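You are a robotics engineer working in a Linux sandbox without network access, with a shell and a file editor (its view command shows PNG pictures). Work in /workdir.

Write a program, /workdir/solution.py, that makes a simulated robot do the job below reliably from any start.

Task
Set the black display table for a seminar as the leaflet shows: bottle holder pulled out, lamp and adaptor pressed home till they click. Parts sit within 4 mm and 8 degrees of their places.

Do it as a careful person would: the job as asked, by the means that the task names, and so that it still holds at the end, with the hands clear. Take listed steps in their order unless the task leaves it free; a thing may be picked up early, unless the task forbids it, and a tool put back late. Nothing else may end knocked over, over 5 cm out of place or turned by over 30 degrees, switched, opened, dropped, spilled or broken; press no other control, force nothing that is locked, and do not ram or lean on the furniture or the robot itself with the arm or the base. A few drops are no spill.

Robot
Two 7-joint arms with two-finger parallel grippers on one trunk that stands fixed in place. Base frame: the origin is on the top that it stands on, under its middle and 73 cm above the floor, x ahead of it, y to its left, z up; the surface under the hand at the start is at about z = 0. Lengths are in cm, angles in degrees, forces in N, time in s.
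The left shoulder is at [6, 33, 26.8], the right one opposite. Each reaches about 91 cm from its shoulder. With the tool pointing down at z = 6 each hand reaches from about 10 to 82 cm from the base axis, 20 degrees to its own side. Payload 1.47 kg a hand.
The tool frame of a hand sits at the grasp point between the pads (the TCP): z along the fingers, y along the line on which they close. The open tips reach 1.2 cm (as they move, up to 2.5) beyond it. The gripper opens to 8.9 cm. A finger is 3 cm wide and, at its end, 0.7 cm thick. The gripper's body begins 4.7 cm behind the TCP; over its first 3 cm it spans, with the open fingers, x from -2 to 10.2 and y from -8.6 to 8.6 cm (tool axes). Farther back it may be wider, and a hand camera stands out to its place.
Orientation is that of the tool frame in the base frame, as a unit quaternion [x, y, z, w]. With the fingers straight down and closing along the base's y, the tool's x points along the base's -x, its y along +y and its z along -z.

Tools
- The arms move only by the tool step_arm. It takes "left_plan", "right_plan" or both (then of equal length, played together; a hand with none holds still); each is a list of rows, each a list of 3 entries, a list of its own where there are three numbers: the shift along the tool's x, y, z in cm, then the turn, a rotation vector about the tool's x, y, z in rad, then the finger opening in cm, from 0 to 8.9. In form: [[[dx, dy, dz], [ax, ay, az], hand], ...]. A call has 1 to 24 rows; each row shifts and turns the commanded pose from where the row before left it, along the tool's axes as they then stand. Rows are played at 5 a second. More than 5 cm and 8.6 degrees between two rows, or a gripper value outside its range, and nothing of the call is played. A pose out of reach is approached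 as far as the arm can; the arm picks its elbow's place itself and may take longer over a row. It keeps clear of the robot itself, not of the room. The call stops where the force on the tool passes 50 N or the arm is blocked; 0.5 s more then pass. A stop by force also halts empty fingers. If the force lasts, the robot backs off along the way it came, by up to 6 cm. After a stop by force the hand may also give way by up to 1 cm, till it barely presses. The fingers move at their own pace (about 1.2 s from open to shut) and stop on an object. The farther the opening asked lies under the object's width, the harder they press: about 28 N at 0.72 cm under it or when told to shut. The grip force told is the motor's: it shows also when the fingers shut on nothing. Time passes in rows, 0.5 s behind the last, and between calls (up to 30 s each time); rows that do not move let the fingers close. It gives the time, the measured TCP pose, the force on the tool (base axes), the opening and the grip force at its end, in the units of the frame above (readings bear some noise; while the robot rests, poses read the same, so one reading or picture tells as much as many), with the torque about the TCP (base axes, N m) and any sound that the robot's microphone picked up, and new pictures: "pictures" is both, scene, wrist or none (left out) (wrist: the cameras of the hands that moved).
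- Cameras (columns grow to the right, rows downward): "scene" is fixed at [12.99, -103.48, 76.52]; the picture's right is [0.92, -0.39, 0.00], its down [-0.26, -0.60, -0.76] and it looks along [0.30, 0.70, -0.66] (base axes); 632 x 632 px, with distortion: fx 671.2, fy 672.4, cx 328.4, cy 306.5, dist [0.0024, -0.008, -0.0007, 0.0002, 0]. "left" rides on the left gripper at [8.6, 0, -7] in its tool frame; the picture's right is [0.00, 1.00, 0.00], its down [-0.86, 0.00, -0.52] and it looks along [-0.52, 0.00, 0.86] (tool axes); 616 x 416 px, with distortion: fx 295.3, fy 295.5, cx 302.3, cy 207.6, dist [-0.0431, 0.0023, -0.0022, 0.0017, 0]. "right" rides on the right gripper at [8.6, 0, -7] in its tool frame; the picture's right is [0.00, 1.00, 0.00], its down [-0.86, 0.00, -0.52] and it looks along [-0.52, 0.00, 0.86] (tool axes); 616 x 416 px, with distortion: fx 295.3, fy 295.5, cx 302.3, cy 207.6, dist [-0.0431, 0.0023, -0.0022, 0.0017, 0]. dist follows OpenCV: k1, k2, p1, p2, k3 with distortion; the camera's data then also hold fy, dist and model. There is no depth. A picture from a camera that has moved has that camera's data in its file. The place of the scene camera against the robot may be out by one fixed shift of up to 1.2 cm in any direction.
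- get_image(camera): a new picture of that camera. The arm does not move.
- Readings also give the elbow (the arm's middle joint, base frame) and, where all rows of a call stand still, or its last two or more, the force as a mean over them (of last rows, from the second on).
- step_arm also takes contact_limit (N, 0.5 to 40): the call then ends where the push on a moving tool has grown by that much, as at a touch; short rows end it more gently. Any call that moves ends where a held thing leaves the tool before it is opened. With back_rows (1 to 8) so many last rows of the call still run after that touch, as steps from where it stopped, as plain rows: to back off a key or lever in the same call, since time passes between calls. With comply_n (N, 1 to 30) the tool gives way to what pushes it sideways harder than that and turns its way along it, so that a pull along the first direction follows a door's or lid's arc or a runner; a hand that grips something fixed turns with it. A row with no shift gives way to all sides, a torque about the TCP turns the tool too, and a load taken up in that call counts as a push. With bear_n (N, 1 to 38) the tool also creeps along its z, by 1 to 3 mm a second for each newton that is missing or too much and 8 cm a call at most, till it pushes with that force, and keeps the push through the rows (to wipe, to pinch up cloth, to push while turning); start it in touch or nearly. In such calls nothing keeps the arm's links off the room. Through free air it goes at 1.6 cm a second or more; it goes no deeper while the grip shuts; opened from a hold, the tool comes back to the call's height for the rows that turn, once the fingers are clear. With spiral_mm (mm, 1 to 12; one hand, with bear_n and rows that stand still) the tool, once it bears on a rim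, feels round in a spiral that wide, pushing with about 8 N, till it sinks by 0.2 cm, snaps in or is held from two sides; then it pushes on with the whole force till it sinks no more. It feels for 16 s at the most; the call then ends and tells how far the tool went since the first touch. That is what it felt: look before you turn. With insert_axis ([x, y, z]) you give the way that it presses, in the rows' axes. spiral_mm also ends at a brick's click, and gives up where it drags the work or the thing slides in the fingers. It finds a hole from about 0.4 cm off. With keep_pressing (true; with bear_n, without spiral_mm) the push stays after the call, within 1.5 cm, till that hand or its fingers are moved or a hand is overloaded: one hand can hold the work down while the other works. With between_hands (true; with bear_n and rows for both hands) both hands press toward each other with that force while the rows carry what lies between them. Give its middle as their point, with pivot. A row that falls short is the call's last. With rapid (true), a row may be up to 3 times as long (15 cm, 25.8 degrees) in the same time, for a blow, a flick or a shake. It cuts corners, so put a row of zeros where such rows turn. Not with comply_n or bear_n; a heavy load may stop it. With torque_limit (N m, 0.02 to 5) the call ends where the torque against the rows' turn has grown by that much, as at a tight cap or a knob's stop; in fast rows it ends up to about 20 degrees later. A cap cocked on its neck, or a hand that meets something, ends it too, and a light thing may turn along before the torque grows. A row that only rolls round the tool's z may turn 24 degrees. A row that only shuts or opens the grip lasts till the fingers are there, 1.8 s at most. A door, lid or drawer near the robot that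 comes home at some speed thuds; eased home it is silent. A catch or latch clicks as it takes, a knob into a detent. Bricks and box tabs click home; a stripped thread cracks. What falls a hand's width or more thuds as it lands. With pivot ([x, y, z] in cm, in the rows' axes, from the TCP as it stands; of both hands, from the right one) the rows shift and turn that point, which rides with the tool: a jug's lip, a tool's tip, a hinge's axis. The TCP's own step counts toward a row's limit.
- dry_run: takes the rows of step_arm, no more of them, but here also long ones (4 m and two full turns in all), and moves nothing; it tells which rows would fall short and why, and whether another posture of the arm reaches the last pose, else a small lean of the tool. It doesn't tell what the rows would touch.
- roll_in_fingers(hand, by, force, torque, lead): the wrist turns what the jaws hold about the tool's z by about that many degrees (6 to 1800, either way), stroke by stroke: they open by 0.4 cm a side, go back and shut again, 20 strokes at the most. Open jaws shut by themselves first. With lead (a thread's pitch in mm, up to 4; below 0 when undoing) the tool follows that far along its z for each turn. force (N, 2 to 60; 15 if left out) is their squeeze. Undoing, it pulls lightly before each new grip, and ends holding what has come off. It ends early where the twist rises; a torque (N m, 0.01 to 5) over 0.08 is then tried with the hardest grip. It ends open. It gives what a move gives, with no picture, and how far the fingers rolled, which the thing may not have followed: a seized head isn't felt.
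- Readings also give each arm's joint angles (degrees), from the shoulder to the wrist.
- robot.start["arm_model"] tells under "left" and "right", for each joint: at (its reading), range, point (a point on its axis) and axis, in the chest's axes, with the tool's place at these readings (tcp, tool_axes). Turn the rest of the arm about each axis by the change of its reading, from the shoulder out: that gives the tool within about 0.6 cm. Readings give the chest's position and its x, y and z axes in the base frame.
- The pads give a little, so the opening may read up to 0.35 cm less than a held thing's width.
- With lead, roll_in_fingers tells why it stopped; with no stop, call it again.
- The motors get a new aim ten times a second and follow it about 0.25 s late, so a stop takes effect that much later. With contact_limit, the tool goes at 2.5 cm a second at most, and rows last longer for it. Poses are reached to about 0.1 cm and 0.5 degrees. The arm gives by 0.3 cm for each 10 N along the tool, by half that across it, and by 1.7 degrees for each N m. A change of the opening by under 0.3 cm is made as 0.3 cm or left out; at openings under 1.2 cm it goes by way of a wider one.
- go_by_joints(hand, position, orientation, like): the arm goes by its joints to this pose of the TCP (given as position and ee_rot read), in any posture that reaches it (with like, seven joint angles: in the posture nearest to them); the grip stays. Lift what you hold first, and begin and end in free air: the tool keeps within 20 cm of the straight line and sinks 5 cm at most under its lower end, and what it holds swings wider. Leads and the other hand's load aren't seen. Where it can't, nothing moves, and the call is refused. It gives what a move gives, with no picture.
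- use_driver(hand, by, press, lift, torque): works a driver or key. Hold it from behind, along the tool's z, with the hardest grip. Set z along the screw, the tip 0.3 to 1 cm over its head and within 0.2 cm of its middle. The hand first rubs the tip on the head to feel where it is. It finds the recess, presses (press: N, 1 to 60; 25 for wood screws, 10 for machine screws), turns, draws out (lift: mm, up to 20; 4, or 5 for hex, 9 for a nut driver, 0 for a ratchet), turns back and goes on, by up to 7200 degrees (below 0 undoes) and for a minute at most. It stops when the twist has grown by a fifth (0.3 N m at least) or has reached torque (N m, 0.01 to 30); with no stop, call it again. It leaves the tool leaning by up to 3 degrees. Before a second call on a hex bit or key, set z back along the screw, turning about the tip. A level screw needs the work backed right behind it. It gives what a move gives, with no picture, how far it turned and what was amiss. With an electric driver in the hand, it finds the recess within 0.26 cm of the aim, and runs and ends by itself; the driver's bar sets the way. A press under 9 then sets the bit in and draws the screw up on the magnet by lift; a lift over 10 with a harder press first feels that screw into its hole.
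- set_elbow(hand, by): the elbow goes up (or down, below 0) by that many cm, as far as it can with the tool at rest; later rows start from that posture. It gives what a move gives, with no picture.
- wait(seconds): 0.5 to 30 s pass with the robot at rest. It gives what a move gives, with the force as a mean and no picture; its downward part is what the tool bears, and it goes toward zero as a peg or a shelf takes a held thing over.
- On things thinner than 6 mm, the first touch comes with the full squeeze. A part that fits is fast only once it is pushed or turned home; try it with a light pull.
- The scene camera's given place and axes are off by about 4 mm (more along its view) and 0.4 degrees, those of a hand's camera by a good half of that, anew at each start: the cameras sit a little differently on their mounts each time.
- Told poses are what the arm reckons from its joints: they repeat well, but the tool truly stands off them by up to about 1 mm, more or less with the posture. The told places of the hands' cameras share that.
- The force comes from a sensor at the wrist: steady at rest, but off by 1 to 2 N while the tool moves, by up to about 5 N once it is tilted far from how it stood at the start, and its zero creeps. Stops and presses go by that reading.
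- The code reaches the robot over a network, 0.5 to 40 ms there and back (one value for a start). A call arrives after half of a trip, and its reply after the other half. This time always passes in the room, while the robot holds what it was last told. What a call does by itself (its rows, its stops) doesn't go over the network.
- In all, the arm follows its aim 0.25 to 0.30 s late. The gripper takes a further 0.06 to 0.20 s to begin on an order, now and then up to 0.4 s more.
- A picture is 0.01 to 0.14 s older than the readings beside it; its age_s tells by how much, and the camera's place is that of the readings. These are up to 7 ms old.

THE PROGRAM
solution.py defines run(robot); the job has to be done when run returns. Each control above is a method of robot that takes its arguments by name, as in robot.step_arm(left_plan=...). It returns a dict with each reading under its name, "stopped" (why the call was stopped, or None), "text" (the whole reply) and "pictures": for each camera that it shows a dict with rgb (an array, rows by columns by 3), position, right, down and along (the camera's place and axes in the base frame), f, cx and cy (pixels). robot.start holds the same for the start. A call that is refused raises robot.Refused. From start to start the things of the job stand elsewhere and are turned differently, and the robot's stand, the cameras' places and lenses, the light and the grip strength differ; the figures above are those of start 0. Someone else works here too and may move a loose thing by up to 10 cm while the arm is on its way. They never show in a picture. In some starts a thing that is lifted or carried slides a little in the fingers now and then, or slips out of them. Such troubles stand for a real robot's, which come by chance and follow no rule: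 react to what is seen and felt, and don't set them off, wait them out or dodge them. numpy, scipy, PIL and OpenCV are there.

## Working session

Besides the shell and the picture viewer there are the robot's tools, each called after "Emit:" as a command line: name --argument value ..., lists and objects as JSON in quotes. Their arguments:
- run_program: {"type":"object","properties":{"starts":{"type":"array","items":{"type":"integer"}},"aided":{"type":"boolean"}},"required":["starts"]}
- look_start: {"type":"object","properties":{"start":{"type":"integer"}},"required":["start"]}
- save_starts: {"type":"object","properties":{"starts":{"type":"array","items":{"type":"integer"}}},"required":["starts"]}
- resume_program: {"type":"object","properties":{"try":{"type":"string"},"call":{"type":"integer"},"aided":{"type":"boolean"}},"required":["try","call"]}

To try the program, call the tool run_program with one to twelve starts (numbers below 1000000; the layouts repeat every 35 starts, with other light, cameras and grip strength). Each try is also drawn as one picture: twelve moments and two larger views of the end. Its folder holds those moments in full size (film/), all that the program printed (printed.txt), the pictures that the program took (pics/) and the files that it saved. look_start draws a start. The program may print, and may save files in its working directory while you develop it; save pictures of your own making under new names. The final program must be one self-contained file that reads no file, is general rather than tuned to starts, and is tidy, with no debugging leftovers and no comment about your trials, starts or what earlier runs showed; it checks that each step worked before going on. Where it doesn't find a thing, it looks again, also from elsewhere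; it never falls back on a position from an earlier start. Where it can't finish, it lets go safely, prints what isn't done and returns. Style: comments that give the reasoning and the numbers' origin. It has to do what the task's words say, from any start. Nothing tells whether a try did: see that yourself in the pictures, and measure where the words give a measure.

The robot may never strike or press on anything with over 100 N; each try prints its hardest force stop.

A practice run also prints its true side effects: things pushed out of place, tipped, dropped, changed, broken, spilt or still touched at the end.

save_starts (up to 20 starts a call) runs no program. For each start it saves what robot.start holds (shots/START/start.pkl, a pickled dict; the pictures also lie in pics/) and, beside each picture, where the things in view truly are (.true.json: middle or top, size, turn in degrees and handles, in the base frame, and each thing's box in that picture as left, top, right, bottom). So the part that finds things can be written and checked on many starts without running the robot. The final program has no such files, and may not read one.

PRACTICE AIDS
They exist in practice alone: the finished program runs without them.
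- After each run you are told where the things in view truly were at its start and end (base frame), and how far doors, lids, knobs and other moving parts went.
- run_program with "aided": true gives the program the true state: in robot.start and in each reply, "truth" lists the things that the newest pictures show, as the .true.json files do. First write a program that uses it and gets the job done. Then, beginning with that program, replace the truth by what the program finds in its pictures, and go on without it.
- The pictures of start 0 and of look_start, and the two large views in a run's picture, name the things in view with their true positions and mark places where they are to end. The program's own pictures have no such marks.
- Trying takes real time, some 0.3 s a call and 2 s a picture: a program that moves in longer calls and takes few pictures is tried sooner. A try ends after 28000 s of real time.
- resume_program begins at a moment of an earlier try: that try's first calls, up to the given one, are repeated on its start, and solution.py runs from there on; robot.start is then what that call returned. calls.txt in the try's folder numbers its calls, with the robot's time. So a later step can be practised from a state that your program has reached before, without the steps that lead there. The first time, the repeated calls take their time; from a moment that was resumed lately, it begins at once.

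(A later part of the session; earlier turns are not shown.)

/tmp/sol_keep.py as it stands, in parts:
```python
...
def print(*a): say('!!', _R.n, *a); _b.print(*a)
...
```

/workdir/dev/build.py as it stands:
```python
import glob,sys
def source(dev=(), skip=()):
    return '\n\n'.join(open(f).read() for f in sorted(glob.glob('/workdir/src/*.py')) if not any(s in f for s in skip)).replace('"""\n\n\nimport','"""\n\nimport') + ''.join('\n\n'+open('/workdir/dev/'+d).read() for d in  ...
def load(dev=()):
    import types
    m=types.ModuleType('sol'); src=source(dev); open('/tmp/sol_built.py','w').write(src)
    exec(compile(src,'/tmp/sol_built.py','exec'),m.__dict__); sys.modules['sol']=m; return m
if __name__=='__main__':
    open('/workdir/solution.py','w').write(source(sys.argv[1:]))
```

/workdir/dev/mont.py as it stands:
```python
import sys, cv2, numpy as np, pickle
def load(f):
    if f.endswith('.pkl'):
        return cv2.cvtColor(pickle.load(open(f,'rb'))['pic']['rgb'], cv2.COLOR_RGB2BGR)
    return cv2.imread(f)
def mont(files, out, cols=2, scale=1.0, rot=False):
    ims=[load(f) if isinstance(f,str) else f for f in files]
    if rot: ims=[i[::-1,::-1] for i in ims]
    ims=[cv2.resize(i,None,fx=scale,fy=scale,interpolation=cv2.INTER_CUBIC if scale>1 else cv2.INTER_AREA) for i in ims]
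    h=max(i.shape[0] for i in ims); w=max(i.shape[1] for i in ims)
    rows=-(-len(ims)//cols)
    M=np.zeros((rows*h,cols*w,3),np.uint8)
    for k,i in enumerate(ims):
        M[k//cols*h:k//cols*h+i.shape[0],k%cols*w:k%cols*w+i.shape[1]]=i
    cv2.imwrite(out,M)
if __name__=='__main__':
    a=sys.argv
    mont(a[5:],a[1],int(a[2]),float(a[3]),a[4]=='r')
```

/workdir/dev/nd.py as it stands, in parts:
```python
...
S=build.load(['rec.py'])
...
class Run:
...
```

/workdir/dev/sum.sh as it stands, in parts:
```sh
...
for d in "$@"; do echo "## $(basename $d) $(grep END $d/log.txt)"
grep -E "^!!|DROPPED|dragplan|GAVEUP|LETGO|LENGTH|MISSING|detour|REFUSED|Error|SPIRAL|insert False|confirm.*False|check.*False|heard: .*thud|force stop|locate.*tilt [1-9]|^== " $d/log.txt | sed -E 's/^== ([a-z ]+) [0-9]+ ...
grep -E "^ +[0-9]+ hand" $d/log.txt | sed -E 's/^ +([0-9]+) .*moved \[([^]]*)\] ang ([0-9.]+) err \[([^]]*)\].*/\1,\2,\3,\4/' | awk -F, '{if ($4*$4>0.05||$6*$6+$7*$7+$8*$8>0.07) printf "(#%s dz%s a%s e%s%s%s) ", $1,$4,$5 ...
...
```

```bash
cd /workdir; f() { awk -v a=$2 -v b=$3 '{n=$1; if($1=="#"||$1=="!!")n=$2; if(n+0>0)cur=n+0} cur>=a&&cur<=b' runs/$1/log.txt | sed -E 's/; the commanded pose.*//; s/, /,/g' | cut -c1-190; }; f 032_start374 546 626; echo; f 032_start359 244 284; echo;  f 032_start358 340 373
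```

```text
   # 546 step_arm 960.1 heard: snap
  551 insert True off [-0.19,-0.23,0.01]
  555 confirm lamp post True 0.99/177 off 0.68 3.5 err [0.01,-0.65,-0.04] yaw 0.9 tilt 0
== lamp head 555 969.0 cpu 163.97
  plan lamp head left 1.5 width 2.6 tilt 15.0
  562 check lamp head True 0.97/90 err [0.05,-0.02,-0.0] yaw 0.4 tilt 0
  565 check lamp head True 0.77/87 err [0.05,-0.03,-0.0] yaw 0.6 tilt 0
  570 rest 0.69/68 moved [0.0,0.06,-0.0] ang 0.0 err [0.04,0.11,-0.01] yaw -0.4 tilt 0
  576 hand 0.68/69 0.69 moved [0.0,0.0,0.0] ang 0.0 err [0.09,0.06,-0.05] yaw -0.1 tilt 3
      shift [-0.16,-0.0,0.0] 1.00/17
  579 hand 0.78/69 0.79 moved [0.0,0.0,0.0] ang 0.0 err [0.06,-0.0,-0.06] yaw -0.1 tilt 3
      shift [-0.15,-0.01,0.0] 1.00/19
   # 581 step_arm 1000.3 stopped in row 4 (left hand): TOUCH
  583 hand 0.82/69 0.82 moved [0.0,0.0,0.0] ang 0.0 err [0.05,-0.05,-0.01] yaw -0.1 tilt 3
   # 584 step_arm 1002.9 stopped in row 4 (left hand): TOUCH
   # 585 step_arm 1020.0 the left tool went since the first touch: [-0.66,0.07,0.0]
      SPIRAL [38.73,-24.52,24.39]
  589 insert False off [-0.74,0.31,1.23]
  592 hand 0.73/69 0.72 moved [0.0,0.0,0.0] ang 0.0 err [0.11,0.02,-0.04] yaw -0.3 tilt 3
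      shift [0.0,0.0,0.0] 0.00/0
  595 hand 0.76/69 0.76 moved [0.0,0.0,0.0] ang 0.0 err [0.08,0.02,-0.05] yaw 0.2 tilt 3
      shift [-0.15,-0.01,0.0] 1.00/20
   # 597 step_arm 1032.2 stopped in row 5 (left hand): TOUCH
  599 hand 0.82/69 0.80 moved [0.0,0.0,0.0] ang 0.0 err [0.05,-0.04,-0.01] yaw -0.3 tilt 3
   # 600 step_arm 1034.8 stopped in row 4 (left hand): TOUCH
   # 601 step_arm 1050.2 the left tool went since the first touch: [-0.11,-0.65,-1.23] | stopped in row 2 (left hand): it sank and bears again,or is held from two sides
      SPIRAL [39.35,-25.36,23.18]
  625 insert False off [-0.01,-1.05,-1.59]

  247 check lamp head True 0.86/126 err [-0.18,0.06,-0.0] yaw -0.2 tilt 0
  250 check lamp head True 0.82/96 err [-0.18,0.05,-0.0] yaw -0.1 tilt 0
  255 rest 0.60/48 moved [-0.0,0.01,-0.0] ang 0.0 err [0.15,0.02,0.09] yaw -0.3 tilt 0
  260 hand 0.51/64 0.82 moved [-0.27,-0.01,0.22] ang 1.93 err [-0.26,0.02,0.28] yaw -0.4 tilt 0
      shift [0.02,0.04,0.0] 1.00/21
  263 hand 0.80/60 0.77 moved [0.0,0.0,0.0] ang 0.0 err [-0.23,0.01,0.28] yaw -0.7 tilt 2
      shift [0.01,0.04,-0.0] 1.00/17
   # 265 step_arm 392.0 stopped in row 7 (right hand): TOUCH
  267 hand 0.76/59 0.93 moved [0.47,-0.0,-0.73] ang 0.72 err [0.25,-0.02,-0.44] yaw -0.2 tilt 3
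   # 268 step_arm 394.6 stopped in row 5 (right hand): TOUCH
   # 269 step_arm 411.8 the right tool went since the first touch: [-0.26,0.12,-0.28]
      SPIRAL [39.4,-47.52,23.53]
   # 280 step_arm 420.2 heard: snap
  283 insert False off [-0.28,0.13,0.02]
   # 284 step_arm 425.2 heard: pop

  340 check lamp head True 0.77/99 err [-0.05,0.07,-0.0] yaw -0.1 tilt 0
  345 rest 0.72/79 moved [0.0,0.02,-0.0] ang 0.0 err [0.06,0.01,0.0] yaw -0.0 tilt 0
  350 hand 0.69/79 0.69 moved [0.0,0.0,0.0] ang 0.0 err [0.08,0.06,-0.02] yaw -0.4 tilt 1
      shift [0.02,-0.07,-0.0] 1.00/62
  353 hand 0.85/59 0.84 moved [0.0,0.0,0.0] ang 0.0 err [0.05,0.03,-0.0] yaw 0.1 tilt 1
      shift [0.02,-0.05,-0.0] 1.00/69
   # 355 step_arm 551.5 stopped in row 5 (left hand): TOUCH
  357 hand 0.67/79 0.73 moved [0.0,0.0,0.0] ang 0.0 err [0.09,0.01,0.04] yaw -0.4 tilt 0
   # 358 step_arm 554.3 stopped in row 6 (left hand): TOUCH
   # 359 step_arm 571.5 the left tool went since the first touch: [0.2,-0.01,-0.19]
      SPIRAL [34.78,-18.91,23.32]
   # 363 step_arm 574.6 heard: snap
  370 insert True off [0.31,-0.03,0.01]
!! 372 Trouble: the left hand fell short of its aim
```

```bash
cd /workdir/dev; export OMP_NUM_THREADS=1 OPENBLAS_NUM_THREADS=1; cat > tr.py <<'E'
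"""tr.py run hand a b name: readings"""
from nd import *
R=Run(sys.argv[1]); h=sys.argv[2]; name=sys.argv[5]
for n in range(int(sys.argv[3]),int(sys.argv[4])):
    c=R.C[n]; r=c[2]
    if 'clock' not in r: continue
    rv=np.degrees(S.Rotation.from_quat(r[h+'_ee_rot']).as_matrix()[:2,2]).round(1).tolist()
    t=[(t['centre'],t['yaw'],t['tilt']) for t in r.get('truth') or [] if t['name']==name]
    print(n,c[0][:4],r[h+'_position'],rv,r[h+'_opening'],r[h+'_wrist_force'],r[h+'_wrist_torque'],t,r.get('heard') or '',sep=' ')
E
python3 tr.py 032_start359 right 264 285 'lamp head' | sed 's/, /,/g'; python3 tr.py 032_start358 left 354 373 'lamp head'| sed 's/, /,/g'
```

```text
264 step [39.65,-47.73,25.34] [-0.5,-30.6] 2.59 [1.3,0.1,1.1] [0.09,0.12,-0.1] [([39.7,-43.7,22.9],-90.0,2)] 
265 step [39.61,-47.69,24.23] [-0.6,-31.0] 2.59 [0.3,2.9,1.7] [0.11,0.19,-0.14] [([39.6,-43.7,21.8],-90.0,3)] 
266 wait [39.61,-47.69,24.23] [-0.6,-31.0] 2.59 [0.2,2.7,1.9] [0.14,0.17,-0.13] [([39.6,-43.7,21.8],-90.0,3)] 
268 step [39.59,-47.66,23.86] [-0.6,-31.0] 2.59 [1.6,0.8,-1.5] [0.13,0.16,-0.12] [([39.6,-43.7,21.4],-90.0,3)] 
269 step [39.4,-47.52,23.53] [2.5,-32.8] 2.59 [11.3,-0.1,6.7] [0.13,-0.06,-0.09] [([39.4,-43.6,20.9],-89.0,5)] 
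270 step [39.39,-47.53,23.53] [2.6,-32.9] 2.59 [9.1,1.8,10.4] [0.12,-0.06,-0.1] [([39.4,-43.7,20.9],-88.0,6)] 
271 step [39.39,-47.51,23.52] [2.5,-33.0] 2.59 [8.1,-0.2,14.2] [0.01,0.03,-0.12] [([39.4,-43.6,20.9],-89.0,6)] 
272 step [39.4,-47.51,23.52] [2.5,-33.2] 2.59 [5.4,1.6,18.2] [0.0,0.05,-0.14] [([39.4,-43.7,20.9],-89.0,6)] 
273 step [39.4,-47.49,23.51] [2.5,-33.4] 2.59 [4.1,-0.3,21.7] [-0.12,0.05,-0.16] [([39.4,-43.6,20.9],-89.0,6)] 
274 step [39.42,-47.47,23.49] [2.5,-33.5] 2.59 [2.1,-0.2,25.4] [-0.21,0.11,-0.2] [([39.5,-43.6,20.8],-89.0,6)] 
275 step [39.44,-47.49,23.48] [2.6,-33.6] 2.59 [1.2,1.1,27.5] [-0.21,0.15,-0.24] [([39.5,-43.6,20.8],-89.0,6)] 
276 step [39.41,-47.47,23.43] [2.6,-33.7] 2.59 [1.4,-0.4,30.1] [-0.32,0.14,-0.25] [([39.5,-43.6,20.8],-89.0,7)] 
277 step [39.42,-47.5,23.23] [2.7,-33.6] 2.59 [1.0,0.8,30.6] [-0.22,0.09,-0.34] [([39.5,-43.7,20.6],-89.0,7)] 
278 step [39.43,-47.48,23.2] [2.6,-33.7] 2.59 [0.2,-0.7,34.1] [-0.24,0.17,-0.38] [([39.5,-43.6,20.6],-89.0,7)] 
279 step [39.44,-47.49,23.16] [2.6,-33.7] 2.59 [-1.6,-1.0,37.6] [-0.3,0.21,-0.37] [([39.6,-43.6,20.5],-90.0,7)] 
280 step [39.42,-47.5,23.03] [2.6,-33.5] 2.59 [4.0,-1.6,25.0] [-0.19,0.14,-0.13] [([39.5,-43.6,20.4],-89.0,7)] snap
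281 step [39.4,-47.52,23.04] [2.6,-33.2] 2.59 [9.2,-1.7,15.0] [-0.06,0.02,-0.05] [([39.5,-43.7,20.4],-89.0,6)] 
282 step [39.4,-47.53,23.05] [2.5,-33.0] 2.59 [11.1,-1.3,8.1] [0.06,0.0,-0.03] [([39.5,-43.7,20.5],-89.0,6)] 
283 step [39.39,-47.54,23.06] [2.5,-32.8] 2.59 [13.0,-1.0,4.1] [0.11,-0.05,0.01] [([39.4,-43.7,20.5],-89.0,6)] 
284 step [38.93,-47.63,27.94] [1.2,-32.8] 2.59 [1.5,0.1,1.1] [0.12,0.14,-0.13] [([39.0,-43.7,25.3],-89.0,5)] pop
354 step [34.45,-18.85,24.56] [-0.6,-0.1] 2.6 [-0.4,0.0,0.4] [-0.01,-0.05,0.0] [([34.4,-13.6,22.6],-90.0,1)] 
355 step [34.59,-18.89,23.99] [-0.6,-0.1] 2.6 [0.3,-0.6,0.7] [0.0,-0.14,0.01] [([34.5,-13.7,22.0],-89.0,0)] 
356 wait [34.57,-18.89,24.0] [-0.5,-0.2] 2.6 [1.6,-1.0,0.8] [-0.01,-0.2,0.01] [([34.5,-13.7,22.1],-89.0,0)] 
358 step [34.58,-18.9,23.57] [-0.5,-0.2] 2.6 [3.2,-3.0,-1.9] [0.05,-0.17,0.01] [([34.5,-13.7,21.6],-89.0,0)] 
359 step [34.78,-18.91,23.32] [-2.8,0.0] 2.6 [-10.9,-4.1,9.3] [-0.13,0.28,-0.01] [([34.8,-13.7,21.4],-91.0,3)] 
360 step [34.78,-18.92,23.32] [-2.8,0.0] 2.6 [-11.5,-2.4,12.2] [-0.07,0.33,-0.01] [([34.8,-13.7,21.4],-91.0,3)] 
361 step [34.78,-18.92,23.32] [-2.8,0.0] 2.6 [-12.3,-1.2,15.3] [-0.01,0.34,-0.02] [([34.8,-13.7,21.4],-91.0,3)] 
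362 step [34.78,-18.91,23.31] [-2.8,-0.1] 2.6 [-12.5,-2.0,16.9] [-0.04,0.34,-0.01] [([34.8,-13.7,21.4],-91.0,3)] 
363 step [34.76,-18.91,22.92] [-2.6,0.0] 2.6 [-13.2,-0.9,15.6] [-0.02,0.19,-0.02] [([34.8,-13.7,21.0],-91.0,2)] snap
364 step [34.75,-18.89,22.92] [-2.5,-0.1] 2.6 [-13.1,-1.9,17.6] [-0.04,0.19,-0.02] [([34.8,-13.7,21.0],-91.0,2)] 
365 step [34.75,-18.9,22.91] [-2.5,-0.2] 2.6 [-13.7,-0.9,20.4] [0.01,0.2,-0.04] [([34.8,-13.7,21.0],-91.0,2)] 
366 step [34.76,-18.9,22.91] [-2.5,-0.2] 2.6 [-14.3,0.5,23.2] [0.02,0.23,-0.05] [([34.8,-13.7,21.0],-91.0,2)] 
367 step [34.75,-18.89,22.91] [-2.5,-0.2] 2.6 [-12.8,-2.5,16.1] [-0.09,0.15,-0.03] [([34.8,-13.7,21.0],-91.0,2)] 
368 step [34.75,-18.9,22.92] [-2.6,0.2] 2.6 [-11.8,-4.0,9.8] [-0.06,0.08,-0.02] [([34.8,-13.7,21.0],-91.0,2)] 
369 step [34.74,-18.9,22.92] [-2.6,0.2] 2.6 [-10.8,-5.9,5.6] [-0.07,0.07,-0.01] [([34.8,-13.7,21.0],-91.0,2)] 
370 step [34.74,-18.89,22.92] [-2.6,0.3] 2.6 [-10.4,-6.4,4.2] [-0.1,0.06,-0.01] [([34.8,-13.7,21.0],-91.0,3)] 
371 step [34.73,-18.91,22.9] [-2.6,0.2] 3.84 [-0.1,-0.2,0.7] [0.05,-0.01,0.0] [([34.7,-13.7,21.0],-91.0,2)] 
372 step [35.71,-18.3,31.76] [-2.0,0.9] 3.84 [0.2,-0.8,0.6] [0.13,0.02,0.0] [([34.6,-13.7,20.7],-90.0,6)] 
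```

```bash
cd /workdir; wc -l src/*; cat src/80_job*
```

```text
    12 src/00_header.py
   109 src/10_geometry.py
   176 src/20_shapes.py
   173 src/30_camera.py
   164 src/35_fitting.py
   372 src/40_parts.py
   156 src/50_arm.py
   294 src/55_motion.py
   231 src/60_planning.py
   313 src/70_sight.py
   331 src/80_job.py
  2331 total
# ---------------------------------------------------------------------------
# The job
# ---------------------------------------------------------------------------

TOUCH = 3.0    # N: a little over the 2 N by which the force reading is off while the tool moves
PUSH = 35.0    # N: push fits take 24 N at the most, and the robot stops at 50 N
TRIES = 7


class Job:
    def __init__(self, robot):
        self.rig = Rig(robot)
        self.scene = Scene(self.rig)
        self.sight = Sight(self.scene)
        self.holder = self.scene.parts["bottle holder"]
        self.origins = []    # the Seat from which the held part was taken, if it can go back there
        self.busy = None     # the part being moved, which is sought anew after any trouble
        self.aim = None      # the arm at work, and the tool pose that it is bound for

    # -- Taking a part ------------------------------------------------------

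    def take(self, seat, rough=False):
        """Pick up the seat's part, and give the arm that holds it."""
        part = self.busy = seat.part
        for _ in range(TRIES):
            plan = self.scene.plan(seat, rough)
            if plan is None:
                raise Trouble(f"no hand gets at the {part.name}")
            if self.close_in(plan, part):
                self.clamp(plan.arm, part, plan.grip)
                self.lift(plan.arm)
                return plan.arm
        raise Trouble(f"the {part.name} was elsewhere each time the hand came")

    def close_in(self, plan, part):
        """Bring the fingers just over the part, looking from above and again from there.
        If it is a little off the place that the plan was made for, give False."""
        arm, grip, planned = plan.arm, plan.grip, part.pose
        self.aim = arm, planned @ grip.tool
        self.scene.go(arm, plan.joints, grip.width + SPARE)
        above, up = arm.pose, part.up
        top = max((box.corners @ up).max() for box in part.placed())
        tips = (moved_spheres(planned @ grip.tool, arm.outline())[:FINGER_SPHERES, :3] @ up).min()
        for _ in range(2):
            seen = self.sight.check(part, arm)
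            distance, angle = part.offset(planned)
            if not seen or distance > 0.6 or angle > 8:
                arm.slide(above)
                if not seen:
                    raise Trouble(f"the {part.name} is no longer where it was")
                return False
            arm.slide(raised(part.pose @ grip.tool, top + 1.2 - tips, up), pace=1)
        return True

    def clamp(self, arm, part, grip):
        over = arm.pose
        if arm.slide(part.pose @ grip.tool, pace=0.4, contact_limit=TOUCH + 1):
            arm.slide(raised(over, 5, part.up), pace=1)
            raise Blocked(f"the fingers met something at the {part.name}")
        arm.grip(0)
        if abs(arm.opening - grip.width) > 0.45:
            felt = arm.opening
            if felt < 0.3:
                part.mirages.append(place_of(part.pose))
            arm.grip(grip.width + SPARE)
            arm.slide(over, raised(over, 5, part.up), pace=1)
            raise Trouble(f"the {part.name} was not gripped: the fingers shut to {felt:.1f} cm")
        # The pads turn and centre the part between them; along them it stays where it was seen.
        x, _, z = place_of(inverse(arm.pose) @ part.pose) - place_of(inverse(grip.tool))
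        arm.held, arm.hold, arm.width = part, at(x, 0, z) @ inverse(grip.tool), arm.opening

    def lift(self, arm):
        part = arm.held
        shift, up = self.scene.way_out(part), part.up
        if part.is_thin and part.stand is None and part.stands_at(STAND):
            part.stand = part.pose
        origin = Seat.stop(part, self.scene.table, at(*shift) @ part.pose if shift.any() else part.pose)
        self.origins = [origin] if up[2] > 0.99 else []
        self.sight.settle_hold(arm)
        part.pose, part.mirages, self.scene.seats[part.name].clicked = None, [], False
        out = at(*shift) @ raised(arm.pose, 0.3, up)
        arm.slide(out, raised(out, VIEW_RISE, up), pace=1)
        self.still_held(arm)

    @staticmethod
    def still_held(arm):
        if arm.is_empty:
            raise Trouble(f"the {arm.held.name} slipped out of the fingers")

    def drag(self, part):
        """Draw the part into the open under the fingertips. Gives whether that could be tried."""
        found = self.scene.plan_drag(part)
        if found:
            arm, joints, start, end = found
            self.aim, self.busy = (arm, start), part
            self.scene.go(arm, joints, 0)
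            arm.slide(raised(start, 1), pace=1)
            if arm.slide(raised(start, -1.5), pace=0.25, contact_limit=TOUCH):
                arm.nudge(-TOUCH / STIFFNESS * UP)
                arm.slide(at(*place_of(end) - place_of(start)) @ arm.pose, pace=0.5, contact_limit=15)
            arm.slide(raised(arm.pose, VIEW_RISE, -start[:3, 2]), pace=1)
            self.sight.search([part], fallen=True)
        return bool(found)

    # -- Putting it in its place --------------------------------------------

    def put(self, arm, seat):
        found = self.scene.way_to_leave(arm, seat, arm.hold, arm.width, self.scene.beside(seat))
        if found is None:
            raise Trouble(f"the {arm.hand} hand does not get the {seat.part.name} to its place")
        way, alike = found
        self.aim = arm, seat.pose @ alike @ inverse(arm.hold)
        self.scene.go(arm, way.joints, arm.asked)
        above = arm.pose
        for again in (False, True, True):
            if again and seat.ledge:
                self.try_length(arm, seat, alike)
            if self.insert(arm, seat, alike, grope=not seat.leans and (again or not seat.ledge)):
                self.release(arm, seat)
                return
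            arm.slide(raised(arm.pose, above[2, 3] - arm.pose[2, 3]), pace=0.5)
        raise Trouble(f"the {seat.part.name} did not go home")

    def try_length(self, arm, seat, alike):
        """The camera sees a thin part end-on, and a slide in the fingers hardly shows.
        So its foot is set lightly on the table's top, whose height is known."""
        foot = seat.part.boxes[0].placed(seat.pose).corners[:, 2].min()
        spot = at(*-seat.ledge * seat.base.pose[:3, 0]) @ raised(seat.pose, TOP - foot) @ alike @ inverse(arm.hold)
        arm.slide(raised(spot, arm.pose[2, 3] - spot[2, 3]), pace=0.5)
        if arm.slide(raised(spot, -1.5), pace=0.25, contact_limit=TOUCH):
            arm.hold = arm.hold @ at(0, 0, spot[2, 3] - arm.pose[2, 3])
        arm.slide(raised(arm.pose, 1.5), pace=0.5)

    def insert(self, arm, seat, alike, grope):
        """One go at bringing the held part home; if it meets the rim, it may grope
        round for the hole. Gives whether it got there."""
        def lower(rise, pace, force):
            arm.slide(at(*shift) @ raised(seat.pose, rise) @ alike @ inverse(arm.hold), pace=pace, contact_limit=force)
            self.still_held(arm)

        def short():
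            return (arm.pose @ arm.hold)[2, 3] - seat.pose[2, 3]

        self.still_held(arm)
        for rise in (1.0, 0.4):
            shift = self.sight.aim(arm, seat)
            lower(seat.depth + rise, 0.4, TOUCH + 1)
        free, clicks = arm.force, self.rig.clicks
        lower(-0.5, 0.25, TOUCH)
        if short() > 0.3 and not seat.ledge:
            # It may be home all the same, having slid down in the fingers.
            self.sight.in_hand(arm, arm.look())
        if short() > 0.3:
            lower(-0.5, 0.2, 2 * TOUCH)
        if grope and seat.depth and short() > seat.depth - 0.6:
            arm.stand(2, bear_n=8, spiral_mm=5, insert_axis=(-arm.pose[2, :3]).tolist())
        if seat.clicks and short() < seat.depth - 0.25:
            self.press(arm, free, clicks)
        seat.clicked = self.rig.clicks > clicks
        # On a bare surface, a part that hangs askew touches early and then settles by itself.
        home = seat.clicked if seat.clicks else short() < (0.3 if seat.depth else 1.2)
        self.ease(arm, free)
        return home

    def press(self, arm, free, clicks):
        """Push straight down, 6 N harder each time, till it clicks and bears 20 N."""
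        for _ in range(20):
            if (arm.force - free)[2] > (20 if self.rig.clicks > clicks else PUSH):
                break
            arm.nudge(-6 / STIFFNESS * UP)

    @staticmethod
    def ease(arm, free):
        """Take the push off, so that the hand does not lunge when the fingers open."""
        for _ in range(4):
            push = (arm.force - free)[2]
            if push > 2:
                arm.nudge(min(push - 1, 15) / STIFFNESS * UP)

    def release(self, arm, seat):
        if not seat.depth:
            # Till the surface bears the part's weight, 3 N at the most, it may follow a finger aside.
            arm.nudge(-4.5 / STIFFNESS * UP)
        part, arm.held = arm.held, None
        part.pose = at(*(place_of(arm.pose @ arm.hold) - place_of(seat.pose)) * [1, 1, 0]) @ seat.rest
        (_, opening), *onward = seat.parting(arm.pose, arm.width)
        arm.grip(opening)
        for number, (pose, opening) in enumerate(onward, 1):
            arm.slide(pose, pace=1.5 if number == len(onward) else 0.3, opening=opening)
        if not self.sight.confirm(seat, arm):
            raise Trouble(f"the {part.name} did not stay where it was put")
        self.busy = None

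    # -- The steps ----------------------------------------------------------

    def make_room(self, planner):
        """The planner's plan. If the tall bottle spoils that, it is put aside first."""
        plan, bottle = planner(), self.scene.seats["bottle"]
        if plan is None or plan.cost > TIGHT:
            without = planner(ignoring=[bottle.part])
            if without and (plan is None or without.cost < plan.cost - 2) and (stop := self.scene.detour(bottle)):
                self.put(self.take(stop[1]), stop[1])
                plan = planner()
        return plan

    def install(self, seat):
        if seat.filled:
            # It may have slipped out of the fingers straight into its place.
            return
        plan = self.make_room(functools.partial(self.scene.plan, seat))
        for _ in range(5):
            stop = (plan is None or plan.cost > 2 * TIGHT) and self.scene.detour(seat)
            if stop and (plan is None or plan.cost > stop[0] + 2):
                self.put(self.take(stop[1], rough=True), stop[1])
            elif plan or not self.drag(seat.part):
                break
            plan = self.scene.plan(seat)
        self.put(self.take(seat), seat)

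    def pull_holder(self):
        holder, table = self.holder, self.scene.table
        plan = self.make_room(self.scene.plan_pull)
        if plan is None:
            raise Trouble("no hand gets at the bottle holder's knob")
        arm = plan.arm
        self.aim = arm, holder.pose @ plan.grip.tool
        self.scene.go(arm, plan.joints, plan.grip.width + SPARE)
        self.sight.check(holder, arm)
        arm.slide(raised(holder.pose @ plan.grip.tool, 3), pace=1)
        self.clamp(arm, holder, plan.grip)
        arm.held, free = None, arm.force
        arm.slide(table.pose @ at(-HOLDER_TRAVEL - 0.5, HOLDER_Y) @ inverse(arm.hold), pace=0.4, contact_limit=12)
        out = -carry(inverse(table.pose), place_of(arm.pose @ arm.hold))[0]
        holder.pose = table.pose @ at(-min(out, HOLDER_TRAVEL), HOLDER_Y)
        arm.nudge((arm.force - free) / (2 * STIFFNESS))
        arm.grip(plan.grip.width + SPARE)
        arm.slide(raised(arm.pose, VIEW_RISE), pace=1.5)
        if not (self.sight.check(holder, arm) and self.holder_is_out):
            raise Trouble("the bottle holder is not all the way out")

    @property
    def holder_is_out(self):
        """As the camera has it, which looks along the runner and so is good to 0.5 cm only."""
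        return (self.holder.pose is not None
                and place_of(inverse(self.scene.table.pose) @ self.holder.pose)[0] < 0.8 - HOLDER_TRAVEL)

    def start(self):
        """Draw both hands up and back, as one may begin close to the leaflet, and look round."""
        for arm in self.scene.arms:
            x, _, z = place_of(arm.pose)
            with contextlib.suppress(Blocked):
                arm.slide(at(min(30 - x, 0), 0, max(38 - z, 0)) @ arm.pose, pace=3)
        self.sight.survey()

    def inspect(self):
        """Look the table over, and find whatever is no longer in its place."""
        shots = self.sight.take(OVERVIEW, self.scene.table.pose)
        self.sight.search(self.sight.missing(shots, self.scene.loose), shots, fallen=True)

    # -- When something goes wrong ------------------------------------------

    def let_go(self, arm):
        """Free the hand: the part goes back to where it was taken, else to a free place."""
        part = arm.held
        for stop in itertools.islice(itertools.chain(self.origins, *self.scene.stops(part, part.stances[0])), 12):
            with contextlib.suppress(Trouble):
                # The part may still be in a hole. If it is fast there, it stays.
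                if not arm.held or arm.is_empty or self.draw_out(arm):
                    break
                self.put(arm, stop)
        if arm.held:
            if not arm.is_empty:
                arm.slide(raised(arm.pose, -arm.pose[2, 3]), pace=0.4, contact_limit=TOUCH)
                arm.grip(arm.width + SPARE)
            part.pose, arm.held = arm.pose @ arm.hold, None
            arm.slide(raised(arm.pose, max(SKY - arm.pose[2, 3], 0)), pace=1)

    def draw_out(self, arm):
        """Raise the held part till it is clear of everything. Gives a reason if it does not come."""
        obstacles, spheres = self.scene.obstacles(), moved_spheres(arm.pose, arm.outline())
        rise = next((rise for rise in range(12) if obstacles.clearances(spheres + [0, 0, rise, 0]).min() > ROOM), 0)
        return arm.slide(raised(arm.pose, rise), pace=0.5, contact_limit=10)

    def attempt(self, step):
        """Try a step again and again. Gives whether it worked."""
        for _ in range(TRIES):
            try:
                if self.busy:
                    self.sight.search([part for part in self.scene.loose if part is self.busy or part.pose is None], fallen=True)
                    self.busy = None
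                step()
                return True
            except Trouble as trouble:
                print(f"Trouble: {trouble}")
                if isinstance(trouble, Blocked) and self.aim:
                    self.scene.blocked.append(self.aim)
                self.aim = None
                for arm in self.scene.arms:
                    if arm.held:
                        with contextlib.suppress(Trouble):
                            self.let_go(arm)
                if isinstance(trouble, Struck):
                    # The room is not as thought, and the same move would hit it again.
                    break
        return False

    def to_do(self):
        """The steps that are not done, in the leaflet's order, by name."""
        steps = {}
        for name, seat in self.scene.seats.items():
            if seat.base is self.holder and not self.holder_is_out:
                steps["pull the bottle holder out"] = self.pull_holder
            if not seat.filled:
                steps[f"put the {name} in its place"] = functools.partial(self.install, seat)
        return steps

    def run(self):
        going = self.attempt(self.start)
        # Twice as many rounds as the job has steps leave room to do some over.
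        for _ in range(2 * len(self.to_do())):
            if going and self.to_do():
                going = self.attempt(next(iter(self.to_do().values()))) and (self.to_do() or self.attempt(self.inspect))
        for arm in self.scene.arms:
            with contextlib.suppress(Trouble):
                arm.park(self.scene.obstacles())
        for name in self.to_do():
            print(f"Not done: {name}")


def run(robot):
    Job(robot).run()
```

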